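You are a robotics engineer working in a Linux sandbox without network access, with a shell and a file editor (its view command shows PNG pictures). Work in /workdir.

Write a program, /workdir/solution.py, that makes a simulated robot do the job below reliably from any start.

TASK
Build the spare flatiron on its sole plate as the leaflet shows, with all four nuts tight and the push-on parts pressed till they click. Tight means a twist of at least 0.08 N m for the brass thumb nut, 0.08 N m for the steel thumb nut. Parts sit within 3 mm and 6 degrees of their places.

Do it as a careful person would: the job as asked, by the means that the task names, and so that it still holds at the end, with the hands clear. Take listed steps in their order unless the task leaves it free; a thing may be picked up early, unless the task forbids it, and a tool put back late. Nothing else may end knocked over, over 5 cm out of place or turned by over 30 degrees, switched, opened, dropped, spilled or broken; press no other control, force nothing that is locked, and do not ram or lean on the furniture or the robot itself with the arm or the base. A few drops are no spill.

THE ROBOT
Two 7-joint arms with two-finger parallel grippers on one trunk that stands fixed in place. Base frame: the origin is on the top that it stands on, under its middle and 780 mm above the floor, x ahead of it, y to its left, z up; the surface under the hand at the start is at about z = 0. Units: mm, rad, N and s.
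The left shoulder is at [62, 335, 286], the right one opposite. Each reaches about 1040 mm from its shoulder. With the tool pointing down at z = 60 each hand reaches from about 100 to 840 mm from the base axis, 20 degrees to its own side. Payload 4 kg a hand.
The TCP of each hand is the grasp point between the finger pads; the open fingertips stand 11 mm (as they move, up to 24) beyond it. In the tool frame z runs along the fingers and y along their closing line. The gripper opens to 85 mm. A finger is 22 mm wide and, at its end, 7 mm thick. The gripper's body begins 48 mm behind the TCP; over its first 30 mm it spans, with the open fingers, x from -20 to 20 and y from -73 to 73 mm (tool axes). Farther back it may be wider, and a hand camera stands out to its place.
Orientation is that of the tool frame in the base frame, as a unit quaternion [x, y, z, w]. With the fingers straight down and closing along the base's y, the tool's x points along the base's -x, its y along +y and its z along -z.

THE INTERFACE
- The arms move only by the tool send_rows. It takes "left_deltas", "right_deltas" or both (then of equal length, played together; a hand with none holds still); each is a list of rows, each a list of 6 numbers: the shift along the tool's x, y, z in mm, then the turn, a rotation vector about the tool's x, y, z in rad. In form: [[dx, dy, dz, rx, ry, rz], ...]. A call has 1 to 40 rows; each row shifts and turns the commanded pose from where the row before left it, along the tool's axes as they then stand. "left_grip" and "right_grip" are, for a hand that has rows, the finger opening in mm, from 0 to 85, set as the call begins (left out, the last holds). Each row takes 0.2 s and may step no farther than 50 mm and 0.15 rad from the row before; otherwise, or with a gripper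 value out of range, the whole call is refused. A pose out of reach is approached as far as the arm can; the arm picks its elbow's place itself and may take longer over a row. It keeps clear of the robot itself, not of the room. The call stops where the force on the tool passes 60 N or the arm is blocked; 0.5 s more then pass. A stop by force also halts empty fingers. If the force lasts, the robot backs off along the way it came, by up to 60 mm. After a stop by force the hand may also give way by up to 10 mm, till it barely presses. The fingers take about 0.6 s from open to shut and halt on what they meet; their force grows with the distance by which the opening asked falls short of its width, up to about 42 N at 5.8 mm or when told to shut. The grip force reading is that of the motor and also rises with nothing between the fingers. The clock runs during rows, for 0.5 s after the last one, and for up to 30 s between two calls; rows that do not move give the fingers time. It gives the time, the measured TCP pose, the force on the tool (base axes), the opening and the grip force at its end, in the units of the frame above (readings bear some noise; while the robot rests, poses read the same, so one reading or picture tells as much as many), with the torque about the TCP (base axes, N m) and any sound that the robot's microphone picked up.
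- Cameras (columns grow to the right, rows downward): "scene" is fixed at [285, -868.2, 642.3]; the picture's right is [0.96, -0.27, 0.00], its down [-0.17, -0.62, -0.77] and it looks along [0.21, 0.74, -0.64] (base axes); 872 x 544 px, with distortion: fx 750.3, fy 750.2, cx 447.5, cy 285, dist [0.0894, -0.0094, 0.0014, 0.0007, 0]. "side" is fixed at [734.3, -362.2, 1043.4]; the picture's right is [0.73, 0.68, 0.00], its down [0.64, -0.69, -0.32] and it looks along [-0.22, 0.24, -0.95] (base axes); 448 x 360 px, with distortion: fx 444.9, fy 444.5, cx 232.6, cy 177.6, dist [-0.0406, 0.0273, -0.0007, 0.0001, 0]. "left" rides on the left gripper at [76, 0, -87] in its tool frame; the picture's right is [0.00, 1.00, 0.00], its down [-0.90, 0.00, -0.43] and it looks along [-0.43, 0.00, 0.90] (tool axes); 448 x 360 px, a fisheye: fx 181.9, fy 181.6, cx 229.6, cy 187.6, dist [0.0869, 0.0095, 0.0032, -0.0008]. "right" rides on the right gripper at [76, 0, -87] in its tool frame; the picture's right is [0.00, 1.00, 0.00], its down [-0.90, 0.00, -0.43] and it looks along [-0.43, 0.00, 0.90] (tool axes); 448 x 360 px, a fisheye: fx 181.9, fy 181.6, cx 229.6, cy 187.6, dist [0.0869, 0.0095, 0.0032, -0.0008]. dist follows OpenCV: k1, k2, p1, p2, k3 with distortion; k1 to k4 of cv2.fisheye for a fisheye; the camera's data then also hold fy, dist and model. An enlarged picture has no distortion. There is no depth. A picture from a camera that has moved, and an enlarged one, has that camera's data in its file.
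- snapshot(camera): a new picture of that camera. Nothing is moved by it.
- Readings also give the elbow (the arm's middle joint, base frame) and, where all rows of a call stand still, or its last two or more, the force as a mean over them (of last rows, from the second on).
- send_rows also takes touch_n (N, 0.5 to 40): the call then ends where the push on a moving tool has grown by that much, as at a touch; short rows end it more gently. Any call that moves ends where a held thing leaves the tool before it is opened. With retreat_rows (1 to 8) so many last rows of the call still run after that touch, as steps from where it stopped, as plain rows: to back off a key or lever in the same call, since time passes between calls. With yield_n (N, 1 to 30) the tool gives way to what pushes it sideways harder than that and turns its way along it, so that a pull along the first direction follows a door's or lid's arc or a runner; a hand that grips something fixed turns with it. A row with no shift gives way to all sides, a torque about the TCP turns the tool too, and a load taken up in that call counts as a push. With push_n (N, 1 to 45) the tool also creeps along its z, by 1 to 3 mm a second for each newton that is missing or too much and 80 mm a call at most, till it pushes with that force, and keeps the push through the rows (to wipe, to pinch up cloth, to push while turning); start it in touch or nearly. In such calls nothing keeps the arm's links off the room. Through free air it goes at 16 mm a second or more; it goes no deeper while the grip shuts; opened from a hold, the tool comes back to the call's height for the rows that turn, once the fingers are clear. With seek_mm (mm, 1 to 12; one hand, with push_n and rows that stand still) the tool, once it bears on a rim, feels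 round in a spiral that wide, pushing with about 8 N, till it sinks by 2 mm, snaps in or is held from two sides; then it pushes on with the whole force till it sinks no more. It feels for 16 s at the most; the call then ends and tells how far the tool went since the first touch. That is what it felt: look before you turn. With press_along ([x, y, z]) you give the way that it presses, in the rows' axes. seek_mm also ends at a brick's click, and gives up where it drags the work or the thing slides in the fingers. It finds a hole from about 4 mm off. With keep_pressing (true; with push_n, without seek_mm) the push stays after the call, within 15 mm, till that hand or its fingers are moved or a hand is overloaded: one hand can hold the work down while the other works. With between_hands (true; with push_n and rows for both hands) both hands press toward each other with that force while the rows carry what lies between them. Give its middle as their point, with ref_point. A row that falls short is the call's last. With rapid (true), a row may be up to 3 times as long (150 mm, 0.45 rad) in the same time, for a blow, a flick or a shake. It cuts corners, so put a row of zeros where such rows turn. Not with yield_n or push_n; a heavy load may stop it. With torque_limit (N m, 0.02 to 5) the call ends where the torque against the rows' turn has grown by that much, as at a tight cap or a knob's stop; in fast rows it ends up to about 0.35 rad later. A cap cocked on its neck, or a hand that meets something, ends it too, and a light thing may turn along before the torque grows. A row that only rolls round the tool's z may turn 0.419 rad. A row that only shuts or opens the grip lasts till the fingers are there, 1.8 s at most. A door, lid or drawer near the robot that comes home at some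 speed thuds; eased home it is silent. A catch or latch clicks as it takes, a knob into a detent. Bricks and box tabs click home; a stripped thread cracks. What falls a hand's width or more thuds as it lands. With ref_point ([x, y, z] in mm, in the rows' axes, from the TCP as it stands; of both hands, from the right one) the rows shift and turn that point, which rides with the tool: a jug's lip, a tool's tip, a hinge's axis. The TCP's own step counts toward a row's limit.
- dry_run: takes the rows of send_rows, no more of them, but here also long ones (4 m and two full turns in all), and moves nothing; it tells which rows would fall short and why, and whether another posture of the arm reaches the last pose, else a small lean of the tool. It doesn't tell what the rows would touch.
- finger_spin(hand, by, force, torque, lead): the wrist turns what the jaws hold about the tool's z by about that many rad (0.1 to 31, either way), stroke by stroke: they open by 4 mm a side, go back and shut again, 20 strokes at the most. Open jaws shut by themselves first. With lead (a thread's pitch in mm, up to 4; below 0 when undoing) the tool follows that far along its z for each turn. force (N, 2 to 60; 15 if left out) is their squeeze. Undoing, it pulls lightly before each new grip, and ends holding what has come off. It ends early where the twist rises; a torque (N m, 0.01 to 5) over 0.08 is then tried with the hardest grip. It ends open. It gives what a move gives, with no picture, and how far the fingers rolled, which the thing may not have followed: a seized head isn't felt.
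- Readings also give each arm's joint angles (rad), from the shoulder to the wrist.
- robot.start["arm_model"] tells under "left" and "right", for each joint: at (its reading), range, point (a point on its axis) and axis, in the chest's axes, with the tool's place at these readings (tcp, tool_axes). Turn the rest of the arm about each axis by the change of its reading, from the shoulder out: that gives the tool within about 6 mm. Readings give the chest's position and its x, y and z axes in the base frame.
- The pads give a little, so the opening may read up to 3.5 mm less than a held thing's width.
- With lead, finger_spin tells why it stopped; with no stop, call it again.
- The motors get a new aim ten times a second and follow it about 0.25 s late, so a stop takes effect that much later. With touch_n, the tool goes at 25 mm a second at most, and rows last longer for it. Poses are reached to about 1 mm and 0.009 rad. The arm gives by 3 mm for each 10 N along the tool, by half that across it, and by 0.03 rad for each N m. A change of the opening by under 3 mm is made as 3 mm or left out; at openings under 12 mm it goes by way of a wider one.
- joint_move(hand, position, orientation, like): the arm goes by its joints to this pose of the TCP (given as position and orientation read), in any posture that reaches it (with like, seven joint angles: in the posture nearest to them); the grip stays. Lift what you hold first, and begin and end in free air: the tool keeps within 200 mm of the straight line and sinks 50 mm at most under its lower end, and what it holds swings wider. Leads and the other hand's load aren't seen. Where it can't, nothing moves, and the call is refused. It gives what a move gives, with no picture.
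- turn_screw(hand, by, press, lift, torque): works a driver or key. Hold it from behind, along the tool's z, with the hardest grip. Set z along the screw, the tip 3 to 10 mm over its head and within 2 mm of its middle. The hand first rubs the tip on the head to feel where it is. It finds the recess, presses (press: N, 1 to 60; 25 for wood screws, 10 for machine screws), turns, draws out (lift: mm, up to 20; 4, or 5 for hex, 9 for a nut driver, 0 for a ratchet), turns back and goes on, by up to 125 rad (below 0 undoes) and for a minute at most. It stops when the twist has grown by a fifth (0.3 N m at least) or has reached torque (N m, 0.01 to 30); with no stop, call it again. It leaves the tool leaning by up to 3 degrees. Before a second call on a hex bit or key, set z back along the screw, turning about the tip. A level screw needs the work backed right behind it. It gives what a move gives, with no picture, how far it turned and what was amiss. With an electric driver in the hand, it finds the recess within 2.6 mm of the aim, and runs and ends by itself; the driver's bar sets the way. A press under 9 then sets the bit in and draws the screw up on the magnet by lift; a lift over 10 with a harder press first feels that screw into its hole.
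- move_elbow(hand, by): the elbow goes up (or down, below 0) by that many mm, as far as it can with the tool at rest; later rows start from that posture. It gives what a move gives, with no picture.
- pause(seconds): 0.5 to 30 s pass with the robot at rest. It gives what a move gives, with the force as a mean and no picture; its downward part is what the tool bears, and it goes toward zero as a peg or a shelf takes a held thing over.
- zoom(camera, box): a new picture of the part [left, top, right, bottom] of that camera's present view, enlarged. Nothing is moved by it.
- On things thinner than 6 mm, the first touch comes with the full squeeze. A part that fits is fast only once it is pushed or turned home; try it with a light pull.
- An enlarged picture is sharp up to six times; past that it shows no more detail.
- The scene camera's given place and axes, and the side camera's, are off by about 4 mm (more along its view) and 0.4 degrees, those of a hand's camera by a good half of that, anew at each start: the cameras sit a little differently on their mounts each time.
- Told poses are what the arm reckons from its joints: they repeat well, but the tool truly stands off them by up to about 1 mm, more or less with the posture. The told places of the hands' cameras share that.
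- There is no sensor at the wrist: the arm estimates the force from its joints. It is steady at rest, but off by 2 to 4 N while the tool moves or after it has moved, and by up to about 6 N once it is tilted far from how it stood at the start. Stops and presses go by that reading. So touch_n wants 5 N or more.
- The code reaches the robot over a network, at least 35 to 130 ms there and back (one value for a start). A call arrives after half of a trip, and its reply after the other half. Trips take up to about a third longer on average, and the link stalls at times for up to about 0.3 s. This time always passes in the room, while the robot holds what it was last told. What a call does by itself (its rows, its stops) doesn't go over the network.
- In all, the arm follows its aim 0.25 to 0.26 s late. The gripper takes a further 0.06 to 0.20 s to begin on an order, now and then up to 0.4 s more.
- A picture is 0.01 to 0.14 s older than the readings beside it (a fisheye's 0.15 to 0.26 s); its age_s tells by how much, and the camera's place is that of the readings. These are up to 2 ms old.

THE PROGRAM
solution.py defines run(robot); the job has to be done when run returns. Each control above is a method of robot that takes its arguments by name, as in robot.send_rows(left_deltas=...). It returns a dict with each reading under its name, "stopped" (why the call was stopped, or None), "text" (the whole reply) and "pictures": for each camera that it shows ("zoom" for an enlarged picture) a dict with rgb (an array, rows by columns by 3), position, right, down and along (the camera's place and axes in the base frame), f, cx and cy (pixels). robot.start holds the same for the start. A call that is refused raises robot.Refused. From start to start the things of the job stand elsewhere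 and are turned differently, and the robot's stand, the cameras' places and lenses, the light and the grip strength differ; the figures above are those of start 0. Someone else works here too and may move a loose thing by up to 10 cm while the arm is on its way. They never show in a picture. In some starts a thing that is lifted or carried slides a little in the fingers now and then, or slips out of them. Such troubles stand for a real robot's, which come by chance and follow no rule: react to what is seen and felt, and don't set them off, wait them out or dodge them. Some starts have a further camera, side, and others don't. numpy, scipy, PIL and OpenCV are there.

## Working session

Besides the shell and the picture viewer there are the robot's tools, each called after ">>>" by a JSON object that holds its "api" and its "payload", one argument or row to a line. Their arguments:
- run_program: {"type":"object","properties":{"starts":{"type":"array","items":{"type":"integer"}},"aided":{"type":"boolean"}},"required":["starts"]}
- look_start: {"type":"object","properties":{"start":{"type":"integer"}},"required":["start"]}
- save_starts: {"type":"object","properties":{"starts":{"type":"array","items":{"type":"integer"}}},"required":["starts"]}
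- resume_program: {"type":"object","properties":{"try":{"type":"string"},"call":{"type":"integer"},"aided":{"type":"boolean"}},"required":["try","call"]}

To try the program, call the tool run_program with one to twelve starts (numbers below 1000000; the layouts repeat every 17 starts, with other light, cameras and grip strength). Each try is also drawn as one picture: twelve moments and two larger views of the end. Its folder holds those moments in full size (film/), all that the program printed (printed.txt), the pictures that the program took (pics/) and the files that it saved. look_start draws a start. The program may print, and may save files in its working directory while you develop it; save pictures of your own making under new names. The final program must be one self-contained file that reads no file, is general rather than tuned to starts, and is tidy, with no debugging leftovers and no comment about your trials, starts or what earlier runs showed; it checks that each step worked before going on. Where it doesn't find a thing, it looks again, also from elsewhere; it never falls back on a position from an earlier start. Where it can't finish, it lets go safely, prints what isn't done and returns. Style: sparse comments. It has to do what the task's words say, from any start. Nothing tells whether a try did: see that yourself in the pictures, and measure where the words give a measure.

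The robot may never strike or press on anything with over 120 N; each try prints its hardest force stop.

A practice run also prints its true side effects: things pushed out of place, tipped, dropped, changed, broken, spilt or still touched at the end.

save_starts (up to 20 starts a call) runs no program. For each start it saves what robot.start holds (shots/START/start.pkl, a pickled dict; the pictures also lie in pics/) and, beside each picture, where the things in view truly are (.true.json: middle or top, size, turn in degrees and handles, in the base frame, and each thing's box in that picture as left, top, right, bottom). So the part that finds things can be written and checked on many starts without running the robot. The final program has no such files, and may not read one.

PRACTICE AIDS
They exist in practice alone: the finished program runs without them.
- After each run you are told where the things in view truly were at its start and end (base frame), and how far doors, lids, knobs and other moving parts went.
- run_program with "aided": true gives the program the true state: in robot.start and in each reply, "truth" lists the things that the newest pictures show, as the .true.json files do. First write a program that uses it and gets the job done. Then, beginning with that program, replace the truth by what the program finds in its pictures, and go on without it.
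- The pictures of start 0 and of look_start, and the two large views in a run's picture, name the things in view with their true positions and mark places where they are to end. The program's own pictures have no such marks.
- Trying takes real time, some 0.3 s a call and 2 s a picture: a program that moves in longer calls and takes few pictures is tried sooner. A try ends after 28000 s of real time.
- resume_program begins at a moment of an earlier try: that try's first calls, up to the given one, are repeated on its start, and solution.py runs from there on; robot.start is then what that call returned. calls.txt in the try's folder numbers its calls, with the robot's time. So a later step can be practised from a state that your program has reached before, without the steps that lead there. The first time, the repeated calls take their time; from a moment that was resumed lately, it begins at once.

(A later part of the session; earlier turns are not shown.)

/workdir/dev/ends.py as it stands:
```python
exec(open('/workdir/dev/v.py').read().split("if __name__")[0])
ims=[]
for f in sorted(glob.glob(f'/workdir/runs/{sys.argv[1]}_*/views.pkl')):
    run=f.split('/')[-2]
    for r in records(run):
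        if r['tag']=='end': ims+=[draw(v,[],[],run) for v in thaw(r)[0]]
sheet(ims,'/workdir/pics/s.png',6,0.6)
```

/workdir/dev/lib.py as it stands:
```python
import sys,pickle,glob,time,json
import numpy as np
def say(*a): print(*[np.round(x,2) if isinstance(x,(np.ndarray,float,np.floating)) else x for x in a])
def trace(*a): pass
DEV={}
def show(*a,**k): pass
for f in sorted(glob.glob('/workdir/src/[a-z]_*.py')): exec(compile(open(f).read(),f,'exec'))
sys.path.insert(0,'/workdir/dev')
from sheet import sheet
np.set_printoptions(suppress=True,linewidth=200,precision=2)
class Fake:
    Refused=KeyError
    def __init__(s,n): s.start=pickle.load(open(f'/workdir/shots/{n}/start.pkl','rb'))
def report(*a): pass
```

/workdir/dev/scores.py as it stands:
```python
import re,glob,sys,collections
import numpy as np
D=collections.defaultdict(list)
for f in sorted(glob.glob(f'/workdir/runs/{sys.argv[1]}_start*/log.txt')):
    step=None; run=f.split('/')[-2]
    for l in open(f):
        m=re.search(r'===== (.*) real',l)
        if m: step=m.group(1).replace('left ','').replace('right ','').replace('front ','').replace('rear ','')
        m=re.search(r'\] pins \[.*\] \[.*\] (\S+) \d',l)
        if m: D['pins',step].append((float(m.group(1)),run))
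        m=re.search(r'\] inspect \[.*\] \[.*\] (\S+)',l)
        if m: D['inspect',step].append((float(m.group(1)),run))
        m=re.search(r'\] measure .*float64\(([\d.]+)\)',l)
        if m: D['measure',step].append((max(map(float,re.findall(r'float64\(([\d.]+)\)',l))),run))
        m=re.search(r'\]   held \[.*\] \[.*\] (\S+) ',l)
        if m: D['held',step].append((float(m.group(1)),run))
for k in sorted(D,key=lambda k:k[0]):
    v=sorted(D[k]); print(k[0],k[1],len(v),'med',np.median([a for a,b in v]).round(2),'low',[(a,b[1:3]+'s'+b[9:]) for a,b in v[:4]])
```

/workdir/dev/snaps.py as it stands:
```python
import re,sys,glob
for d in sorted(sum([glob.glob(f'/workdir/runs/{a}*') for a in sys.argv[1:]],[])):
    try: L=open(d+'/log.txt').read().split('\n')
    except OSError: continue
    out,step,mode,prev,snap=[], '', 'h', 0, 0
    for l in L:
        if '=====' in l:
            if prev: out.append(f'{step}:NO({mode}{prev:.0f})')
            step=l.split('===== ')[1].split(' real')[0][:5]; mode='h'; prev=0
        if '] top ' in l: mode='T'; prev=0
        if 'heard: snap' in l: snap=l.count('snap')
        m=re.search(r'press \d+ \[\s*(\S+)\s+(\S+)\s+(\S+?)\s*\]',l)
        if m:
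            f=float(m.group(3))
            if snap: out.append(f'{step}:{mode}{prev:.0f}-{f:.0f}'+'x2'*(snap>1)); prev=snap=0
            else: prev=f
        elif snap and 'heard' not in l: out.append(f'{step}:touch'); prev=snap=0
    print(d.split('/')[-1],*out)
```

```bash
cd /workdir; cat src/g_scout.py
```

```text
class Mover:
    """Takes the hands about, one at a time; held is the grasp in the active one."""

    def __init__(self, rig, world):
        self.rig, self.world, self.active, self.held = rig, world, None, None

    def park(self, arm):
        side = np.sign(arm.shoulder[1])
        T = pose(downward(side * 0.4), arm.shoulder + [290, side * 120, 65])
        if apart(arm.aim, T)[0] > 20:
            self.travel(arm, T)

    def take_over(self, arm):
        if arm is not self.active:
            for other in self.rig.arms:
                if other is not arm:
                    self.park(other)
            self.active = arm

    def outline(self, *widths):
        """Balls that fill the hand at these openings and between them, and what it holds."""
        low, high = (4 * round(f(widths) / 4) for f in (min, max))
        balls = [gripper_balls(width, width) for width in {low, (low + high) / 2, high}]
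        if self.held:
            points = carry(inv(self.held.inner), self.held.body.kind.balls[:, :3])
            balls.append(np.c_[points, np.ones(len(points))])
        return np.vstack(balls)

    @property
    def load(self):
        return [self.held.body] if self.held else []

    def travel(self, arm, goal, grip=None, still=0):
        """Takes the hand to the goal: straight if that is near and free, else over whatever lies between."""
        balls = self.outline(arm.width, arm.width if grip is None else grip)
        options = dict(grip=grip, step=24 if self.held else 45, still=still)
        poised = self.mind_elbow(arm)
        length, twist = apart(arm.aim, goal)
        if length < 140 and twist < 0.45:
            if self.world.clearance(between(arm.aim, goal, 0, 8), balls, self.load).min() > 4 and arm.can_follow([goal]):
                return self.go(arm, goal, **options)
        if grip is not None and abs(grip - arm.width) > 3:
            raised = np.array([lifted(arm.aim, h) for h in range(0, 150, 10)])
            k = np.argmax(self.world.clearance(raised, balls) > 4)
            if k:
                self.go(arm, raised[k], step=20)
        posture = self.world.postures(arm, goal[None])[0][0]
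        change = np.abs(posture - arm.reading('joint angles'))
        if abs(posture[1]) < 0.3:
            change[:3] *= 0.4
        ways = [self.glide, self.leap] if poised and (self.held or change.max() < 1.0) else [self.leap, self.glide]
        if not any(way(arm, goal, balls, **options) for way in ways):
            self.world.shunned.append((arm, goal, 3))
            raise NoWay('the arm found no way')

    def glide(self, arm, goal, balls, still=0, **options):
        """Goes by rows, in stretches: the elbow sinks as the hand turns, and is raised again between them."""
        for path in self.world.route(arm, goal, balls, self.load, options['step']):
            if arm.can_follow(path):
                twist = sum(apart(A, B)[1] for A, B in zip(path, path[1:]))
                *first, last = np.array_split(np.array(path), int(twist / 1.7) + 1)
                for stretch in first:
                    self.go(arm, *stretch, **options)
                    if not self.mind_elbow(arm):
                        return False
                self.go(arm, *last, still=still, **options)
                return True
        return False

    def leap(self, arm, goal, balls, still, **options):
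        """Goes up, across by the joints, and down again."""
        height = 60 + max(carry(b.pose, b.shape.corners)[:, 2].max() for b in self.world.bodies if b not in self.load)
        start, end = (self.world.perch(arm, lifted(T, max(0, height - (carry(T, balls[:, :3])[:, 2] - balls[:, 3]).min())))
                      for T in (arm.aim, goal))
        like = self.world.postures(arm, goal[None])[0][0]
        return (self.glide(arm, start, balls, **options)
                and (arm.swing_to(end, like) or self.swing_in_stages(arm, end, like))
                and self.glide(arm, goal, balls, still=still, **options))

    def swing_in_stages(self, arm, end, like):
        """Goes by the joints over two higher poses with the hand straight down, which share the wrist's turn."""
        start, roll = arm.aim[:3, 3], arm.reading('joint angles')[6]
        for share in (0.2, 0.8):
            point = np.r_[(start + share * (end[:3, 3] - start))[:2], max(start[2], end[2, 3]) + 50]
            poses = np.array([self.world.perch(arm, pose(downward(a), point)) for a in HEADINGS])
            q, merit, _ = self.world.postures(arm, poses)
            k = np.argmax(merit - np.abs(q[:, 6] - roll - share * (like[6] - roll)))
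            arm.swing_to(poses[k], q[k])
        return arm.swing_to(end, like)

    def mind_elbow(self, arm):
        """Raises the elbow if it has sunk; tells whether it then stands about as high as it should."""
        height = self.world.postures(arm, arm.aim[None])[2][0, 2]
        arm.raise_elbow(height)
        return arm.reading('elbow')[2] > height - 160

    def holding(self):
        return self.held is not None and self.active.width > max(self.held.hold.width - 9, self.held.hold.width / 2)

    def go(self, arm, *poses, **options):
        reply = arm.move(*poses, **options)
        if self.held and not self.holding():
            raise Trouble('the part left the fingers')
        if reply['stopped'] or apart(arm.pose, poses[-1])[0] > 6:
            raise Trouble(reply['stopped'] or 'the hand fell short')

    def vantage(self, arm, hover, offsets, width):
        """Of the poses at these offsets (hand's axes) from the hover, those that the hand can take."""
        poses = np.array([lifted(T, max(0, hover[2, 3] - T[2, 3])) for T in (hover @ shift(*o) for o in offsets)])
        free = self.world.clearance(poses, self.outline(width), self.load)
        return poses[(self.world.postures(arm, poses)[1] > 0) & (free > 5)]


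class Scout(Mover):
    """Keeps track of the board with its jig, the iron as far as it is built, and the loose parts."""

    def __init__(self, rig):
        super().__init__(rig, World(rig.arms, sight_board(rig)))
        self.sole, self.jig = Body(SOLE, self.world.board.pose @ SOLE_PLACE), Body(JIG, self.world.board.pose)
        self.iron, self.leads, self.gains, self.surveys, self.misses = [self.sole], [], np.ones(3), 0, []
        self.world.bodies = self.fixed

    def prepare(self):
        """Calibrates each hand's camera, over the board if the fingers do not stand out where the hand is."""
        for arm in self.rig.arms:
            if not arm.calibrate():
                self.take_over(arm)
                self.travel(arm, pose(downward(0), carry(self.world.board.pose, (0, -30, 220))))
                if not arm.calibrate():
                    raise Hopeless(f'the {arm.side} camera does not show the fingers')

    @property
    def fixed(self):
        return [self.jig, *self.iron]

    @property
    def loose(self):
        return [body for body in self.world.bodies if body not in self.fixed]

    def screens(self, *but):
        return [(BOARD.shape, self.world.board.pose, -1)] + [(b.shape, b.pose, 0.3) for b in self.world.bodies if b not in but]

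    def look(self, arm, point, radius):
        view = arm.look(point, radius)
        if view:
            view.gains = self.gains
        return [view] if view else []

    def plan_stereo(self, point, distance, axis):
        """An arm and two poses that show the point from well apart, and from along the axis; rather ones not yet tried."""
        leans = [turn(turn(Z, a) @ X, tilt) for tilt in (0.15, 0.35, 0.55) for a in HEADINGS[::2]]
        poses = np.array([pose(L @ downward(a), point) for L in leans for a in HEADINGS[::2]]) @ shift(-20, 0, -distance)
        rays = unit((poses @ MOUNT)[:, :3, 3] - point)
        sight = np.concatenate([point + rays[:, None] * np.arange(30, 150, 10)[:, None], np.full((len(rays), 12, 1), 12)], -1)
        worth = self.world.clearance(None, sight, cap=0) / 5 - 3 * np.arccos(rays[:, 2]) ** 2
        worth += 6 * np.minimum(np.abs(rays @ axis), 0.62) - 99 * (self.world.clearance(poses, gripper_balls(85, 0), cap=20) < 15)
        pairs = 6 * np.minimum(np.arccos(np.clip(rays @ rays.T, -1, 1)), 0.8)
        pairs -= 0.5 * np.arccos(np.clip(poses[:, :3, 0] @ poses[:, :3, 0].T, -1, 1))
        options = []
        for arm in self.rig.arms:
            merit = self.world.postures(arm, poses)[1]
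            merit = np.where(merit > 0, 2 * merit, -99) + worth - self.world.shunning(arm, poses, 0.4 * distance)
            way = np.array([0.3 * twist + length / 500 for length, twist in (apart(arm.aim, T) for T in poses)])
            total = pairs + merit + (merit - way)[:, None] + 0.6 * (arm is self.active) + 0.6 * (arm is self.rig.arms[0])
            options.append((total.max(), arm, poses[list(np.unravel_index(total.argmax(), total.shape))]))
        return max(options, key=lambda o: o[0])

    def stereo(self, point, radius, distance, axis=(0, 0, 0)):
        """Two enlarged pictures of the place, or none."""
        for _ in range(4):
            merit, arm, poses = self.plan_stereo(point, distance, axis)
            if merit < -50:
                distance += 40
                continue
            self.take_over(arm)
            try:
                views = []
                for T in poses:
                    self.travel(arm, T, grip=85, still=3)
                    views += self.look(arm, point, radius)
                    self.world.shunned.append((arm, T, 0.7))
                return views
            except NoWay:
                continue
        return []

    def survey(self):
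        """Looks over the board and round it; each time with other, and more, views."""
        world, views, more = self.world, [], min(self.surveys, 2)
        self.surveys += 1
        low, high = -BOARD_HALF - [70 + 50 * more, 65], BOARD_HALF + [70 + 50 * more, 20]
        for i, x in enumerate(np.linspace(low[0] + 110, high[0] - 110, 4 + more)):
            for y in np.linspace(high[1] - 110 + 25 * more, low[1] + 115 - 25 * more, 2 + (more > 0))[::(-1) ** i]:
                views += self.stereo(carry(world.board.pose, (x, y, 0)), 125, 235)
        fits = [fit(BOARD.shape, T, views, (20, 14, 10, 7, 4, 3, 2, 1, 1), [20, 20, 0.3, 1e-4, 1e-4, 0.03])
                for T in [world.board.pose, self.sole.pose @ inv(SOLE_PLACE)][:self.surveys]]
        score, T = max(((support(BOARD.shape, T, views), T) for T in fits), key=lambda f: f[0])
        if score < 0.3:
            raise Trouble('the board is not where it was')
        self.displace([world.board, self.jig] + [world.behind, self.sole] * (self.surveys == 1), T @ inv(world.board.pose))
        self.gains = balance(views, T)
        for view in views:
            view.gains = self.gains
        say('survey', T[:3, 3], np.degrees(heading(T[:3, 0])), support(BOARD.shape, T, views), support(SOLE.shape, self.sole.pose, views), self.gains * 255)  #dev
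        world.bodies, self.leads = self.fixed, []
        self.review(views, (low, high), self.lacking(self.fixed))

    @staticmethod
    def displace(bodies, change):
        for body in bodies:
            body.pose = change @ body.pose

    @staticmethod
    def lacking(bodies):
        return list(Counter(step.kind for step in LEAFLET.values()) - Counter(body.kind for body in bodies))

    def square(self, point, half):
        middle = carry(inv(self.world.board.pose), point)[:2]
        return middle - half, middle + half

    def forget(self, bodies):
        self.world.bodies, self.leads = ([b for b in known if b not in bodies] for known in (self.world.bodies, self.leads))

    def review(self, views, region, kinds, hints=(), focus=(), bar=LIKELY):
        """Adds the parts of these kinds that the views show."""
        found, leads = search(views, self.world, list(dict.fromkeys(kinds)), region, hints, focus, bar)
        self.world.bodies += found
        self.leads += [] if focus else leads
        for body in found:
            body.sure = body.kind.large
        report('close' if focus else 'review', found, leads, views, self.screens(*found), hints)  #dev
        return found

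    def look_round(self, point, kind, hints=()):
        """Renews what is known to lie within a hand's length of the point, seeking this kind of part and all lost ones."""
        views = self.stereo(point, 140, 230)
        if len(views) < 2:
            return
        hints = list(hints)
        for body in self.loose + self.leads:
            if np.linalg.norm(body.middle - point) < 125 and len(showing(views, body.middle, 5)) == 2:
                screens = self.screens(body)
                if body.kind is kind or body in self.loose and GONE > judged(
                        body.kind, refined(body, views, screens, self.world.floors, 3), views, screens).score:
                    hints.append(body)
        self.forget(hints)
        self.review(views, self.square(point, 135), [kind, *self.lacking(self.world.bodies)], hints)
        for body in hints:
            body.sure = False
            self.leads += [body] * all(overlap(body, other) < 0.1 for other in self.loose + self.leads if other.kind is body.kind)

    def examine(self, body, bar):
        """Makes sure from close by what lies where the body was seen, and which way round; tells whether it is such a part."""
        point, lying = body.middle, body.kind.socket and abs(body.pose[2, 2]) < 0.7
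        views = self.stereo(point, 50, 97, body.pose[:3, 2] * bool(lying))
        rivals = [b for b in self.loose + self.leads
                  if not b.sure and (np.linalg.norm(b.middle - point) < 12 or overlap(b, body) > 0.1)]
        self.forget(rivals)
        if len(views) < 2:
            return False
        others = [] if body.handled else self.lacking(b for b in self.world.bodies if b.sure or b in self.fixed)
        found = self.review(views, self.square(point, 45), [body.kind, *others], rivals, [point], bar)
        for part in [part for part in found if np.linalg.norm(part.middle - point) < 20]:
            wrong = upside_down(part, views) if part.kind.socket else part.kind is SPACER and part.tilt > np.pi / 2
            part.sure = wrong is not None
            if wrong:
                part.pose = flipped(part.kind, part.pose)
        return any(part.kind is body.kind for part in found)

    def missed(self, body):
        return sum(np.linalg.norm(body.middle - point) < 12 for point in self.misses)

    def find(self, kind, seat, near):
        """A loose part of this kind, as seen from close by: one at the seat, or else rather one near the given point."""
        def at_seat(b):
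            return b in self.loose and np.linalg.norm((b.middle - seat)[:2]) < 6

        for k, renew in enumerate([None, self.survey, partial(self.look_round, self.sole.middle, kind), self.survey, self.survey]):
            if renew:
                renew()
            for _ in range(8):
                options = [b for b in self.loose + self.leads if b.kind is kind and (b.sure or at_seat(b) or self.missed(b) < k + 2)]
                if not options:
                    break
                body = max(options, key=lambda b: (at_seat(b), b.sure, b in self.loose, b.score - 0.1 * self.missed(b)
                                                   + 0.1 * (np.linalg.norm(b.middle - near) < 90)))
                if body.sure:
                    return body
                known = body in self.loose
                if kind.large or not self.examine(body, LIKELY - 0.02 * k):
                    self.forget([body])
                    self.misses.append(body.middle)
                    if known or kind.large:
                        self.look_round(body.middle, kind, [body])
        raise Hopeless(f'no {kind.name} is to be seen')


def sight_board(rig):
    """The board's rough pose, from all cameras; the hands draw aside if it does not show."""
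    pictures = rig.robot.start['pictures']
    for _ in range(3):
        T = find_board([View(picture, told_camera(picture)) for picture in pictures.values()])
        if T is not None:
            return T
        for arm in rig.arms:
            arm.move(moved(arm.aim, (0, 60 * np.sign(arm.shoulder[1]), 40)), still=3)
        pictures = {name: rig.call('snapshot', camera=name)['pictures'][name] for name in pictures}
    raise Hopeless('the board is not to be seen')
```

```bash
cd /workdir; cat src/d_arm.py src/z_run.py
```

```text
PITCH = np.arctan2(0.4307, 0.9025)
MOUNT = pose(np.array([Y, [-np.cos(PITCH), 0, -np.sin(PITCH)], [-np.sin(PITCH), 0, np.cos(PITCH)]]).T, (75.7, 0, -86.8))
PAD_HALF, PAD_THICK, PAD_LENGTH = 11.0, 6.6, 37.5
SWIVELS = rad(np.arange(-60, 61, 15))


class Trouble(Exception):
    """Something went wrong that a fresh look and another try may mend."""


class NoWay(Trouble):
    """The arm cannot get to a pose."""


class Hopeless(Exception):
    """The job cannot go on."""


def tip(width):
    """How far the fingertips stand beyond the TCP at this opening."""
    return 11 + np.sqrt(57.27 ** 2 - (width / 2 - 5.78) ** 2) - np.sqrt(57.27 ** 2 - 36.72 ** 2)


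@lru_cache(None)
def pads(width):
    """The pads' edges, as the hand's camera sees them."""
    a, r, half = np.linspace(0, np.pi / 2, 5), 4.7, 10.92
    corner = np.c_[half - r + r * np.cos(a), r * np.sin(a) - r]
    outline = np.vstack([[[-half, -PAD_LENGTH], [half, -PAD_LENGTH]], corner, corner[::-1] * [-1, 1]])
    at, inner = pose(turn(X, np.pi / 2), (0, 0, tip(width))), width / 2 + 0.15
    shape = Shape(0.7).prism(outline, -inner - 6.55, -inner, at=at).prism(outline, inner, inner + 6.55, at=at)
    y, z = np.abs(shape.edges[:, 1]), shape.edges[:, 2] - tip(width)
    shape.edges = shape.edges[(z > -30) & ((y < inner + 6.4) | (z > -7))]
    return shape


@lru_cache(None)
def finger_screen(width):
    shape, end = Shape(50), tip(width)
    for side in (1, -1):
        shape.prism(oblong(11, 3.3, 0.1, 1) + [0, side * (width / 2 + 3.3)], end - 38, end)
        shape.prism(oblong(7.5, 4, 0.1, 1) + [0, side * (width / 2 + 10)], end - 38, end - 6)
        shape.prism(oblong(17, 16, 0.1, 1) + [0, side * (width / 2 + 16)], -80, end - 37)
    return shape.prism(oblong(20, 35, 0.1, 1), -85, -47)


@lru_cache(None)
def gripper_balls(width, shut):
    """Balls (x, y, z, r) that fill the hand at an opening, with the fingers as long as they get at `shut`."""
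    h, end = width / 2, tip(width)
    rim = [(x, 0) for x in np.linspace(-PAD_HALF, PAD_HALF, 7)] + [(x, z) for x in (PAD_HALF, -PAD_HALF) for z in (5, 11, 19, 28, 37)]
    balls = [(x, h + y, tip(shut) - z, 0) for x, z in rim for y in (0, PAD_THICK)]
    balls += [(x, h + 3.3, tip(shut) - z, 3.3) for x in np.linspace(-7.7, 7.7, 5) for z in (3.3, 9, 16, 24, 33)]
    balls += [(x, h + 11, end - z, 2.7) for x in (-5, 0, 5) for z in (8.5, 16, 24, 32)]
    heel, pivot = np.array([h + 25.7, end - 51]), np.array([30.6, -83.1])
    knuckle = pivot + 0.556 * turn(Z, rad(-56))[:2, :2] @ (heel - pivot)
    toe, root = np.array([h + 7.8, end - 44.7]), np.array([12.7, -76.6])
    for side in (1, -1):
        balls += [(side * 7, *(heel + t * (knuckle - heel)), 7.5 + 3 * t) for t in (0, 0.33, 0.66, 1)]
        balls += [(side * 7, *(knuckle - [2, 13]), 10.5)]
        balls += [(side * x, *(toe + t * (root - toe)), 6.5) for t, x in ((0, 8.5), (0.2, 9), (0.4, 13), (0.7, 13))]
        balls += [(side * 4, *(toe + heel) / 2, 7)]
    balls += [(0, 18, -60, 12), (0, 22, -85, 20), (62, 25, -150, 28)]
    balls += [(x, -y, z, r) for x, y, z, r in balls]
    balls += [(0, 0, -60, 12), (-44, 0, -94, 19), (-44, 0, -108, 19), (81, 0, -98, 22), (0, 0, -130, 42)]
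    return np.array(balls + [(0, 0, z, 46) for z in range(-170, -320, -35)])


def fit_mount(shots, offset):
    """The camera's pose on the hand, near this offset from its usual one, that suits views of the pads; and how well."""
    gone = np.r_[offset, 0, 0, 0]
    for reach in (4, 3, 2.5, 2, 1.5, 1, 0.7, 0.5, 0.4, 0.3):
        mount = moved(MOUNT, gone[:3], gone[3:])
        found = []
        for view, shape in shots:
            view.camera = mount
            found.append(edge_gaps(shape, np.eye(4), [view], reach, ()))
        points, normals, gaps, weight, worth = map(np.concatenate, zip(*found))
        J = -np.c_[normals, np.cross(points - mount[:3, 3], normals)]
        prior, d = 1 / np.r_[[5.0] * 3, [0.004 if reach < 1.2 else 1e-4] * 3] ** 2, np.zeros(6)
        for _ in range(4):
            w = weight * worth / (1 + ((gaps - J @ d) / (reach / 3)) ** 2)
            d = np.linalg.solve(J.T @ (J * w[:, None]) + np.diag(prior), J.T @ (w * gaps) - prior * gone)
        gone += d
    return weight.sum() / max(len(weight), 100), moved(MOUNT, gone[:3], gone[3:])


def zyz(R, bend):
    """Angles about z, y and z that make up R; bend picks the sign of the middle one."""
    return (np.arctan2(bend * R[..., 1, 2], bend * R[..., 0, 2]), bend * np.arccos(np.clip(R[..., 2, 2], -1, 1)),
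            np.arctan2(bend * R[..., 2, 1], -bend * R[..., 2, 0]))


class Rig:
    """The robot's calls and its latest readings."""

    def __init__(self, robot):
        self.robot, self.now, self.clicks = robot, robot.start, 0
        self.arms = [Arm(self, side) for side in ('right', 'left')]

    def call(self, name, **args):
        reply = getattr(self.robot, name)(**args)
        trace(name, args, reply)  #dev
        if 'left_position' in reply:
            self.now = reply
        self.clicks += sum(str(reply.get('heard')).count(word) for word in ('snap', 'click'))
        return reply


class Arm:
    def __init__(self, rig, side):
        self.rig, self.side = rig, side
        start, model = rig.now, rig.now['arm_model'][side]
        joints = np.array(model['point'])
        self.chest = np.array(start['chest axes']).T
        self.shoulder = start['chest position'] + self.chest @ [*joints[0, :2], joints[1, 2]]
        links = np.diff([*joints[1::2], model['tcp']], axis=0)
        self.upper, self.fore, self.hand = np.linalg.norm(links, axis=1)
        self.senses = np.ones(7)
        self.senses[::2] = np.sign(np.sum(np.array(model['axis'])[::2] * [Z, *links], 1))
        self.limits = np.array(model['range'])
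        self.aim, self.mount, self.lens = self.pose, MOUNT, start['pictures'][side]

    def reading(self, name):
        return np.array(self.rig.now[f'{self.side}_{name}'])

    @property
    def pose(self):
        return pose(Rotation.from_quat(self.reading('orientation')).as_matrix(), self.reading('position'))

    @property
    def width(self):
        return float(self.reading('width'))

    def solve(self, poses, swivels=SWIVELS):
        """For each pose, swivel and wrist bend: joint angles, their room to the limits, and the elbow and wrist."""
        R = (self.chest.T @ poses[:, :3, :3])[:, None]
        wrist = ((poses[:, :3, 3] - self.shoulder) @ self.chest)[:, None] - self.hand * R[..., 2]
        d = np.linalg.norm(wrist, axis=-1, keepdims=True)
        line = wrist / d
        across = unit(np.cross(Z, line))
        along = np.minimum((self.upper ** 2 - self.fore ** 2 + d * d) / (2 * d), self.upper - 0.01)
        s = np.asarray(swivels)[..., None]
        elbow = along * line + np.sqrt(self.upper ** 2 - along ** 2) * (np.cos(s) * np.cross(line, across) + np.sin(s) * across)
        u, f = unit(elbow), unit(wrist - elbow)
        n = unit(np.cross(u, f))
        upper, fore = (np.stack([np.cross(n, v), n, v], -1) for v in (u, f))
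        a1, a2, a3 = zyz(upper, np.where(upper[..., 2, 0] < 0, 1, -1))
        a4 = np.arccos(np.clip(np.sum(u * f, -1), -1, 1))
        rest = np.swapaxes(fore, -1, -2) @ R @ turn(Z, np.pi)
        q = np.concatenate([np.stack([a1, a2, a3, a4, a5, a6, a7], -1) * self.senses
                            for a5, a6, a7 in (zyz(rest, 1), zyz(rest, -1))], 1)
        room = np.minimum(q - self.limits[:, 0], self.limits[:, 1] - q).min(-1)
        room = np.minimum(room, np.tile(a4, 2) - 0.2)
        room = np.where(d[..., 0] < self.upper + self.fore, room, -1)
        elbow, wrist = (np.tile(np.broadcast_to(v, u.shape), (1, 2, 1)) @ self.chest.T + self.shoulder for v in (elbow, wrist))
        return q, room, elbow, wrist

    def rows(self, poses, step):
        rows, A = [], self.aim
        for B in poses:
            w, d = rotvec(A[:3, :3].T @ B[:3, :3]), B[:3, 3] - A[:3, 3]
            n = max(1, int(np.ceil(max(np.linalg.norm(d) / step, np.linalg.norm(w) / 0.145) - 1e-6)))
            rows += [[*map(float, d @ A[:3, :3] @ turn(w * i / n) / n), *map(float, w / n)] for i in range(n)]
            A = B
        return rows

    def can_follow(self, poses):
        """Whether the arm, as it stands, can go along these poses."""
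        rows, A = [], self.aim
        for B in thinned(np.array(poses), 14):
            rows.append([*map(float, (B[:3, 3] - A[:3, 3]) @ A[:3, :3]), *map(float, rotvec(A[:3, :3].T @ B[:3, :3]))])
            A = B
        return 'short' not in self.rig.call('dry_run', **{f'{self.side}_deltas': rows})['text']

    def move(self, *poses, grip=None, step=45.0, still=0, loaded=False, **options):
        rows = self.rows(poses, step) + [[0.0] * 6] * still
        if grip is not None:
            options[f'{self.side}_grip'] = float(np.clip(grip, 0, 85))
        pieces = int(np.ceil(len(rows) / 40))
        for k in range(pieces):
            piece = rows[k * len(rows) // pieces:(k + 1) * len(rows) // pieces]
            reply = self.rig.call('send_rows', **{f'{self.side}_deltas': piece}, **options)
            if reply['stopped']:
                break
        self.aim = poses[-1] if poses else self.aim
        if reply['stopped'] or not loaded:
            self.follow(reply['stopped'] or 'push_n' in options)
        return reply

    def follow(self, lost=False):
        """Keep the reckoning of the commanded pose in step with the readings."""
        now = self.pose
        distance, twist = apart(self.aim, now)
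        share = 1 if lost or distance > 2 or twist > 0.03 else 0.3
        self.aim = moved(self.aim, share * (now - self.aim)[:3, 3], share * rotvec(now[:3, :3] @ self.aim[:3, :3].T))

    def grip(self, width):
        return self.move(grip=width, still=1)

    def press(self, forces):
        """Pushes down with each force in turn till something clicks, steering against the arm's outward bending."""
        rest, zero, tips = self.aim, self.reading('contact_force'), (0, 0, tip(self.width))
        spot, load, give, clicks = carry(self.pose, tips), np.zeros(3), 0.33, self.rig.clicks
        slant = -0.24 * unit((rest[:3, 3] - self.shoulder) * [1, 1, 0]) - Z
        for force in forces:
            depth = np.clip((force - load[2]) * give, 0, 8)
            steer = (0.15 * load + 0.8 * (spot - carry(self.pose, tips))) * [1, 1, 0]
            reply = self.move(moved(self.aim, depth * slant + steer), step=1.5, still=2, loaded=True)
            load = self.reading('contact_force') - zero
            say('  press', force, load, (self.aim - rest)[:3, 3], (self.pose - rest)[:3, 3], self.width, 'tips', carry(self.pose, tips) - spot)  #dev
            if self.rig.clicks > clicks or reply['stopped'] or self.pose[2, 3] < rest[2, 3] - 12:
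                break
            if load[2] > 8:
                give = np.clip((self.aim - self.pose)[2, 3] / -load[2], 0.15, 0.55)
        self.move(pose(rest[:3, :3], np.r_[rest[:2, 3], self.pose[2, 3]]), step=4, still=1)

    def roll(self, start, by, rate, grip):
        """From the start pose, turns the hand about its own axis once the fingers have moved; gives how far."""
        n = int(np.ceil(abs(by) / rate))
        rows = [[0.0] * 6] + self.rows([start], 5) + [[0.0] * 5 + [float(by / n)]] * n
        reply = self.rig.call('send_rows', **{f'{self.side}_deltas': rows, f'{self.side}_grip': float(grip)})
        self.aim = start @ pose(turn(Z, by))
        self.follow(reply['stopped'])
        if reply['stopped']:
            raise Trouble(reply['stopped'])
        return by + wrap(rotvec(start[:3, :3].T @ self.pose[:3, :3])[2] - by)

    def raise_elbow(self, height):
        sag = height - self.reading('elbow')[2]
        if sag > 30:
            self.rig.call('move_elbow', hand=self.side, by=float(sag))
            self.follow()

    def swing_to(self, T, like):
        """Goes by the joints, in a posture like the given one or else in any; tells whether it got there."""
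        place = dict(position=T[:3, 3].tolist(), orientation=Rotation.from_matrix(T[:3, :3]).as_quat().tolist())
        for posture in (dict(like=like.tolist()), {}):
            try:
                self.rig.call('joint_move', hand=self.side, **place, **posture)
            except self.rig.robot.Refused as error:
                say('REFUSED', self.side, self.reading('position'), self.reading('joint angles'), T[:3, 3], posture and like, error)  #dev
                continue
            self.aim = T
            self.follow()
            return apart(T, self.pose)[0] < 10
        return False

    def look(self, point, radius):
        """An enlarged picture of what lies round the point, or None if it is out of view."""
        lens = View(self.lens, self.pose @ self.mount)
        middle, half = lens.project(point), max(radius / lens.grain(point), 16)
        if not lens.inside(middle, 8) or angle(point - lens.eye, lens.camera[:3, 2]) > 1.05:
            return None
        box = np.clip(np.r_[middle - half, middle + half], 0, np.tile(lens.rgb.shape[1::-1], 2))
        picture = self.rig.call('zoom', camera=self.side, box=[int(round(b)) for b in box])['pictures']['zoom']
        tool = pose(Rotation.from_matrix((told_camera(picture) @ inv(MOUNT))[:3, :3]).as_matrix(), self.reading('position'))
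        view = View(picture, tool @ self.mount, [(finger_screen(round(self.width)), tool, 0.6)])
        view.tool, view.subject = tool, point
        view.width, view.side = self.width, self.side  #dev
        return view

    def calibrate(self):
        """Finds where the camera sits on the hand, from pictures of the fingers."""
        shots = []
        for width in (85, 55, 25):
            self.move(grip=width, still=5)
            for side in (1, -1):
                view = self.look(carry(self.pose, [0, side * (width / 2 + 3), tip(width) - 12]), 24)
                view.screens = []
                shots.append((view, pads(width)))
        guesses = product(np.linspace(-7.5, 7.5, 7), (-5, 0, 5), [0])
        score, self.mount = max((fit_mount(shots, MOUNT[:3, :3] @ guess) for guess in guesses), key=lambda f: f[0])
        say('calibration', self.side, (self.mount - MOUNT)[:3, 3], score)  #dev
        return score > 0.5


def run(robot):
    rig, builder, reason = Rig(robot), None, 'no click was heard'
    try:
        builder = Builder(rig)
        builder.prepare()
        for name in LEAFLET:
            checkpoint(name, builder)  #dev
            builder.build(name)
    except Exception as error:
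        reason = error
        say(traceback.format_exc())  #dev
    if builder:
        checkpoint('end', builder)  #dev
        builder.withdraw()
    left = [name for name in LEAFLET if not builder or name not in builder.built or name in builder.silent]
    print(f'Not done: {", ".join(left)} ({reason}).' if left else 'The iron is built.')
```

```bash
cd /workdir; grep TROUBLE runs/027_*/log.txt | grep -v start65 | cut -c1-170; python3 dev/snaps.py 027; grep sway runs/027_*/log.txt | grep -v views | cut -c1-150; ls runs/027_start65 runs/027_start65/film
```

```text
runs/027_start59/log.txt:[1314 2355s] TROUBLE sleeve the fingers did not close on the part
runs/027_start60/log.txt:[763 1347s] TROUBLE cover the part slid in the fingers
runs/027_start61/log.txt:[1205 2072s] TROUBLE sleeve the fingers did not close on the part
runs/027_start64/log.txt:[1219 2083s] TROUBLE bulb the part is not where it was
runs/027_start68/log.txt:[1099 1963s] TROUBLE knob the part slid in the fingers
runs/027_start68/log.txt:[1161 2048s] TROUBLE knob the part slid in the fingers
027_start58 spind:h9-21 fuse:h12-14 knob:T26-37 handl:h12-20 bulb:T24-31 sleev:h11-22 cap:h9-20
027_start59 spind:h9-21 fuse:h12-14 knob:T24-36 handl:h10-22 bulb:T22-32 sleev:T15-25 cap:h9-20
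027_start60 spind:h10-21 fuse:T17-25 knob:T26-38 handl:T26-38 bulb:T21-30 sleev:h11-20 cap:h9-20
027_start61 spind:T14-23 fuse:T15-24 knob:h10-19 handl:h11-21 bulb:T22-31 sleev:h10-24 cap:h9-20
027_start62 spind:h10-22 fuse:h11-20 knob:T13-24 handl:h10-22 bulb:h9-21 sleev:T15-25 cap:h10-21
027_start63 spind:h11-22 fuse:h10-16 knob:T24-36 handl:h10-20 bulb:h9-20 sleev:h6-9 cap:h8-18
027_start64 spind:h9-21 fuse:h10-18 knob:h10-20 handl:T26-38 bulb:T23-32 sleev:h12-21 cap:T22-31
027_start65
027_start66 spind:T14-24 fuse:h10-16 knob:h9-21 handl:h10-21 bulb:T22-28 sleev:h11-22 cap:h10-18
027_start67 spind:h9-22 fuse:h10-18 knob:h9-21 handl:T27-38 bulb:h9-20 sleev:h12-20 cap:T22-32
027_start68 spind:h10-22 fuse:h11-19 knob:h11-21 handl:h10-22 bulb:T12-20 sleev:h11-23 cap:h9-20
027_start69 spind:h9-22 fuse:T14-20 knob:T24-36 handl:T13-25 bulb:h10-20 sleev:h11-23 cap:h8-20
runs/027_start58/log.txt:[710 1208s] sway 0.92 0.3 85.46 [0.7  0.36 0.08]
runs/027_start59/log.txt:[758 1397s] sway 0.92 0.22 31.79 [0.69 0.78 0.3 ]
runs/027_start60/log.txt:[733 1313s] sway 0.87 0.45 71.77 [0.95 1.27 0.2 ]
runs/027_start60/log.txt:[797 1396s] sway 0.84 0.92 100.22 [ 0.36  0.68 -0.19]
runs/027_start61/log.txt:[684 1232s] sway 0.88 0.15 9.09 [ 1.5  -0.41  0.28]
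runs/027_start62/log.txt:[713 1326s] sway 0.84 0.38 87.47 [ 1.24  1.76 -0.94]
runs/027_start63/log.txt:[663 1139s] sway 0.9 0.23 -11.4 [ 0.72  0.21 -0.26]
runs/027_start64/log.txt:[647 1155s] sway 0.84 0.07 -16.62 [-0.04 -0.15  0.01]
runs/027_start66/log.txt:[722 1283s] sway 0.89 0.2 57.4 [0.82 1.27 0.19]
runs/027_start67/log.txt:[724 1230s] sway 0.89 0.09 139.58 [ 0.92  0.91 -0.13]
runs/027_start68/log.txt:[735 1308s] sway 0.86 0.31 -50.59 [ 0.99  0.55 -0.19]
runs/027_start69/log.txt:[706 1302s] sway 0.82 0.64 22.41 [ 1.07 -0.45 -0.69]
runs/027_start65:
calls.txt
film
film.png
log.txt
pics
printed.txt
solution.py
state_0018_element.pkl
trace.txt
views.pkl

runs/027_start65/film:
00_0s.png
01_52s.png
02_122s.png
03_209s.png
04_268s.png
05_373s.png
06_461s.png
07_640s.png
08_801s.png
09_1112s.png
10_1301s.png
11_1509s.png
```

```bash
cd /workdir; export OMP_NUM_THREADS=1 OPENBLAS_NUM_THREADS=1; for s in 59 61; do echo "--- $s"; grep -B8 -A14 "TROUBLE sleeve" runs/027_start$s/log.txt | cut -c1-200; done; echo --- 68; grep -B9 -A6 "TROUBLE knob" runs/027_start68/log.txt | cut -c1-200; python3 dev/scores.py 027 | tail -30
```

```text
--- 59
[1292 2324s]    views #94 inspect bulb
[1292 2324s] ===== sleeve real 4800 cpu 298
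[1301 2337s] close 2  cord_sleeve:85/t95 | leads cpu 303
[1301 2337s]    views #95 close
[1307 2346s] measure cord sleeve [ 0.28 -0.17  0.71] [-0.01  0.02 -0.2 ] [np.float64(0.83)] 94.82
[1307 2346s]    views #96 pick cord sleeve
[1307 2346s] plan False right w 37.1 tool [ 0.17  0.15 -0.97] tips -0.0 merit 5.72 lean 94.82 goal [-0.   -1.    0.    0.08  0.   -1.  ]
[1312 2353s] grip 31.6 40.2 [-1.7  0.4 -0.6] [-0.04 -0.03  0.03]
[1314 2355s] TROUBLE sleeve the fingers did not close on the part
[1325 2371s] realign deck [0.84, 0.74] 1.08 0.01
[1325 2371s]    views #97 realign
[1334 2384s] review 2  cord_sleeve:75/t95 | leads cpu 310
[1334 2384s]    views #98 review
[1343 2398s] close 2  cord_sleeve:75/t95 | leads cpu 314
[1343 2398s]    views #99 close
[1352 2414s] measure cord sleeve [ 0.61 -0.24  0.03] [ 0.01 -0.02  0.2 ] [np.float64(0.75)] 94.82
[1352 2414s]    views #100 pick cord sleeve
[1352 2414s] plan False right w 16 tool [ 0.24  0.08 -0.97] tips -3.89 merit 5.03 lean 94.82 goal [-0. -1. -0. -0.  0. -1.]
[1357 2420s] grip 13.2 47.0 [-1.7  0.4  0. ] [0.01 0.14 0.2 ]
[1362 2429s]   held [ 0.13 -0.01  0.02] [-0.   -0.43  0.  ] 0.42 13.2
[1362 2429s]   held [-0.02 -0.21  0.3 ] [ 0.   -0.64  0.05] 0.4 13.2
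[1362 2429s]    views #101 held cord sleeve
[1364 2432s] put down [0.83 0.04 0.05] [-1.2  0.3  1.1]
--- 61
[1180 2040s]    views #90 inspect bulb
[1180 2040s] ===== sleeve real 4364 cpu 285
[1192 2056s] close 2  cord_sleeve:83/t95 | leads cpu 288
[1192 2056s]    views #91 close
[1198 2064s] measure cord sleeve [ 0.1   0.06 -0.85] [ 0.01 -0.01  0.13] [np.float64(0.83)] 94.82
[1198 2064s]    views #92 pick cord sleeve
[1198 2064s] plan False right w 37.1 tool [ 0.21  0.34 -0.92] tips -0.0 merit 4.07 lean 94.82 goal [-0.   -1.    0.    0.08 -0.   -1.  ]
[1203 2070s] grip 30.4 43.6 [-0.9 -1.1  4.8] [ 0.58  0.73 -1.21]
[1205 2072s] TROUBLE sleeve the fingers did not close on the part
[1216 2089s] realign deck [0.88, 0.78] 0.82 0.0
[1216 2089s]    views #93 realign
[1225 2100s] review 2  cord_sleeve:73/t95 | leads sleeve:49 cpu 297
[1225 2100s]    views #94 review
[1234 2114s] close 2  cord_sleeve:80/t95 | leads cpu 299
[1234 2114s]    views #95 close
[1240 2122s] measure cord sleeve [0.19 0.63 0.1 ] [ 0.01 -0.01  0.21] [np.float64(0.83)] 94.82
[1240 2122s]    views #96 pick cord sleeve
[1240 2122s] plan False right w 16 tool [ 0.18  0.18 -0.97] tips -3.93 merit 4.7 lean 94.82 goal [ 0.  1.  0. -0.  0. -1.]
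[1245 2128s] grip 12.8 43.5 [-1.7 -0.6  3. ] [ 0.34 -0.33 -0.04]
[1249 2136s]   held [ 0.08 -0.23  0.22] [ 0.01  0.52 -0.11] 0.39 12.8
[1249 2136s]   held [-0.21 -0.18  0.93] [ 0.01  0.77 -0.1 ] 0.41 12.8
[1249 2136s]    views #97 held cord sleeve
[1251 2139s] put down [ 0.08 -0.28  0.05] [ 0.1 -0.9  2.8]
--- 68
[1083 1944s]    views #78 pick knob
[1083 1944s] plan True right w 36 tool [-0. -0. -1.] tips 2.0 merit 5.74 lean 0.0 goal [-0.17 -0.99 -0.    0.    0.   -1.  ]
[1088 1949s] grip 35.5 44.9 [ 0.7 -0.9 -1.3] [-0.12 -0.08 -0.27]
[1088 1949s] sight [array([ 0., 51., -0.]), array([ -0., -51.,  -0.])] [1. 1.] 38.96 18
[1096 1961s] pins [0.68 0.   0.7 ] [-0.  0.  0.] 0.85 2
[1096 1961s]    views #79 pins knob
[1099 1963s]   held [-1.19 -0.   -0.34] [0.01 0.77 0.  ] 0.44 35.3
[1099 1963s]   held [ 0.48  0.   -4.91] [-0.01 -2.83 -0.  ] 0.8 35.3
[1099 1963s]    views #80 held knob
[1099 1963s] TROUBLE knob the part slid in the fingers
[1105 1976s]   held [ 0.12  0.   -0.14] [-0.02  0.09  0.  ] 0.76 35.3
[1105 1976s]   held [ 0.43  0.03 -1.06] [0.01 3.88 0.  ] 0.65 35.3
[1105 1976s]    views #81 held knob
[1108 1979s] put down [0.26 0.31 5.2 ] [ 0.1 -1.6 -0.2]
[1119 1991s] realign deck [0.76, 0.68] 2.17 0.0
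[1119 1991s]    views #82 realign
--
[1146 2031s]    views #85 pick knob
[1146 2031s] plan True right w 36 tool [-0. -0. -1.] tips 2.0 merit 5.74 lean 0.0 goal [-0.17 -0.99 -0.    0.    0.   -1.  ]
[1151 2036s] grip 35.5 45.2 [-0.7 -0.2 -0.3] [0.27 0.1  0.31]
[1151 2036s] sight [array([ 0., 51., -0.]), array([ -0., -51.,  -0.])] [1. 1.] 39.05 18
[1158 2046s] pins [ 0.24  0.16 -0.42] [-0. -0. -0.] 0.83 2
[1158 2046s]    views #86 pins knob
[1161 2048s]   held [0.06 0.06 0.02] [ 0.01  0.78 -0.  ] 0.26 35.3
[1161 2048s]   held [ 0.02 -0.01 -4.76] [-0.03 -0.25  0.01] 0.78 35.3
[1161 2048s]    views #87 held knob
[1161 2048s] TROUBLE knob the part slid in the fingers
[1167 2060s]   held [ 0.05  0.01 -0.21] [ 0.02 -0.15  0.01] 0.75 35.3
[1167 2060s]   held [ 0.53  0.02 -0.79] [0.02 0.43 0.01] 0.77 35.3
[1167 2060s]    views #88 held knob
[1170 2063s] put down [ 0.79 -0.09  4.66] [0.1 0.1 1. ]
[1181 2076s] realign deck [0.55, 0.56] 3.04 0.0
[1181 2076s]    views #89 realign
measure brass nut 24 med 0.85 low [(0.75, '27s68'), (0.79, '27s67'), (0.81, '27s62'), (0.83, '27s59')]
measure spacer 11 med 0.85 low [(0.83, '27s62'), (0.84, '27s58'), (0.84, '27s66'), (0.84, '27s67')]
measure thermostat 15 med 0.86 low [(0.75, '27s66'), (0.79, '27s62'), (0.81, '27s67'), (0.83, '27s69')]
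measure spindle 14 med 0.77 low [(0.74, '27s63'), (0.75, '27s66'), (0.75, '27s68'), (0.76, '27s58')]
measure block 13 med 0.76 low [(0.71, '27s68'), (0.73, '27s62'), (0.74, '27s66'), (0.75, '27s58')]
measure fuse 13 med 0.79 low [(0.71, '27s59'), (0.74, '27s63'), (0.75, '27s60'), (0.75, '27s64')]
measure cover 12 med 0.7 low [(0.63, '27s66'), (0.66, '27s69'), (0.67, '27s58'), (0.68, '27s60')]
measure deck 11 med 0.91 low [(0.88, '27s66'), (0.89, '27s61'), (0.89, '27s62'), (0.9, '27s64')]
measure steel nut 25 med 0.81 low [(0.71, '27s58'), (0.74, '27s66'), (0.76, '27s58'), (0.77, '27s64')]
measure knob 14 med 0.82 low [(0.69, '27s62'), (0.77, '27s58'), (0.79, '27s59'), (0.81, '27s61')]
measure handle 28 med 0.85 low [(0.72, '27s69'), (0.76, '27s58'), (0.76, '27s60'), (0.76, '27s63')]
measure bulb 15 med 0.7 low [(0.45, '27s64'), (0.62, '27s66'), (0.64, '27s64'), (0.64, '27s66')]
measure sleeve 20 med 0.8 low [(0.75, '27s59'), (0.76, '27s63'), (0.76, '27s64'), (0.77, '27s64')]
measure cap 13 med 0.85 low [(0.8, '27s66'), (0.83, '27s59'), (0.83, '27s63'), (0.83, '27s68')]
pins element 34 med 0.41 low [(0.32, '27s65'), (0.35, '27s65'), (0.36, '27s65'), (0.36, '27s65')]
pins plate 11 med 0.83 low [(0.79, '27s59'), (0.79, '27s60'), (0.82, '27s58'), (0.82, '27s68')]
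pins brass nut 23 med 0.82 low [(0.69, '27s66'), (0.76, '27s59'), (0.76, '27s62'), (0.76, '27s68')]
pins spacer 11 med 0.75 low [(0.67, '27s60'), (0.73, '27s58'), (0.74, '27s61'), (0.75, '27s63')]
pins thermostat 11 med 0.74 low [(0.71, '27s69'), (0.72, '27s58'), (0.72, '27s66'), (0.74, '27s60')]
pins spindle 11 med 0.8 low [(0.76, '27s62'), (0.76, '27s67'), (0.77, '27s61'), (0.77, '27s68')]
pins block 11 med 0.8 low [(0.63, '27s68'), (0.74, '27s63'), (0.77, '27s61'), (0.79, '27s60')]
pins fuse 11 med 0.85 low [(0.78, '27s63'), (0.81, '27s68'), (0.81, '27s69'), (0.83, '27s61')]
pins cover 12 med 0.81 low [(0.75, '27s68'), (0.76, '27s59'), (0.76, '27s69'), (0.78, '27s60')]
pins deck 11 med 0.75 low [(0.67, '27s60'), (0.72, '27s58'), (0.74, '27s67'), (0.75, '27s63')]
pins steel nut 22 med 0.72 low [(0.65, '27s66'), (0.66, '27s63'), (0.67, '27s69'), (0.67, '27s69')]
pins knob 13 med 0.85 low [(0.77, '27s68'), (0.82, '27s66'), (0.83, '27s68'), (0.83, '27s69')]
pins handle 11 med 0.93 low [(0.8, '27s68'), (0.85, '27s60'), (0.88, '27s66'), (0.91, '27s59')]
pins bulb 11 med 0.85 low [(0.6, '27s59'), (0.76, '27s68'), (0.79, '27s62'), (0.83, '27s66')]
pins sleeve 11 med 0.81 low [(0.7, '27s64'), (0.73, '27s68'), (0.8, '27s59'), (0.8, '27s67')]
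pins cap 11 med 0.74 low [(0.65, '27s64'), (0.67, '27s67'), (0.67, '27s69'), (0.7, '27s61')]
```

```bash
cd /workdir; export OMP_NUM_THREADS=1 OPENBLAS_NUM_THREADS=1; python3 dev/ends.py 027; cat dev/v.py; cat dev/build.py; cat dev/x7.py
```

```text
"""v.py RUN cols scale "records" [n]: draws logged views with the fitted outlines -> pics/s.png (n: no outlines)"""
exec(open('/workdir/dev/lib.py').read())
def records(run):
    out=[]
    with open(sorted(glob.glob(f'/workdir/runs/{run}/views.pkl')or glob.glob(f'/workdir/runs/{run}*/views.pkl'))[0],'rb') as f:
        while True:
            try: out.append(pickle.load(f))
            except EOFError: return out
def thaw(r):
    def scr(L,w=85): return [(finger_screen(round(w)) if n=='fingers' else globals()[n].shape,T,m) for n,T,m in L]
    vs=[]
    for d in r['views']:
        v=View(dict(d,rgb=cv2.imdecode(d['png'],1)),d['camera'],scr(d['screens'],d['width'])); v.tool,v.width,v.side=d['tool'],d['width'],d['side']; v.gains=d.get('gains'); v.subject=d.get('subject') if d.get('subject') is not None else v.eye-v.camera[:3,2]*v.eye[2]/v.camera[2,2]; vs.append(v)
    return vs,[(globals()[n],T) for n,T in r['bodies']],scr([s for s in r['screens'] if s[0]!='fingers'])
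def draw(v,bodies,screens=(),label='',most=260,colour=(0,255,0)):
    im=v.rgb[...,::-1].copy()
    for k,T in bodies:
        for u in v.project(visible_edges(k.shape,T,v,[s for s in screens if s[0] is not k.shape or not np.allclose(s[1],T,atol=3)],most)[0]): cv2.circle(im,tuple(np.round(u*16).astype(int)),12,colour,-1,cv2.LINE_AA,4)
    cv2.putText(im,label,(3,16),0,0.55,(255,255,0),1); return im
if __name__=='__main__' and sys.argv[0].endswith('/v.py'):
    R=records(sys.argv[1]); ims=[]
    sel=sys.argv[4]
    for i in (eval(sel) if sel[0] in '[r' and sel[1] not in 'ie' else [i for i,r in enumerate(R) if sel in r['tag']]):
        vs,b,s=thaw(R[i]); ims+=[draw(v,b if len(sys.argv)<6 else [],s,f"{i} {R[i]['tag']}") for v in vs]
    sheet(ims,'/workdir/pics/s.png',int(sys.argv[2]),float(sys.argv[3])); print(len(ims))
"""build.py MAIN [state file]: solution.py = src + dev hooks + dev/MAIN.py ;  build.py final"""
import sys,glob,base64,re,os
src=''.join(open(f).read() for f in sorted(glob.glob('/workdir/src/[a-y]_*.py')))
if sys.argv[1]=='final':
    out=''.join(l for l in (src+open('/workdir/src/z_run.py').read()).splitlines(True) if not l.rstrip().endswith('#dev'))
else:
    out=src+'\n\n'+open('/workdir/dev/hooks.py').read()+open('/workdir/dev/truth.py').read()
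    out+=open('/workdir/src/z_run.py' if sys.argv[1]=='dev' else f'/workdir/dev/{sys.argv[1]}.py').read()
    if len(sys.argv)>2:
        out+=f"\nSTATE={base64.b64encode(open(sys.argv[2],'rb').read())!r}\nSTATE_CALL={int(sys.argv[3] if len(sys.argv)>3 else os.path.basename(sys.argv[2]).split('_')[1])}\n"
compile(out,'solution.py','exec'); open('/workdir/solution.py','w').write(out); print(len(out.splitlines()),'lines')
def run(robot):
    B = resumed(robot)
    def tip_over(a):
        body = B.built['spindle']; way = turn(Z, heading(B.sole.pose[:3, 0]) + a) @ X
        arm, T = B.over(body, 0, -5, [heading(way) + np.pi / 2, heading(way) - np.pi / 2])
        start = moved(T, -14 * way)
        B.take_over(arm); B.travel(arm, lifted(start, 40), grip=0, still=3)
        B.go(arm, start, step=6); arm.move(moved(T, -4.5 * way), step=1, still=2); say('tipped', arm.reading('contact_force'))
        B.go(arm, lifted(start, 10), step=4); B.go(arm, lifted(start, 40), step=10)
    try:
        for name in list(LEAFLET):
            if name in B.built: continue
            checkpoint(name, B)
            if name == 'cover':
                for a in (0, 0.5, -0.5):
                    B.straighten(B.built['spindle']); tip_over(a)
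            B.build(name)
            if name == 'deck': break
    except (Exception, Late) as e:
        say('FAILED', name, traceback.format_exc()); print('FAILED', name, repr(e)[:80])
    DEV['limit'] = 1e9
    B.withdraw()
    print(len(B.built), 'built', B.silent)
```

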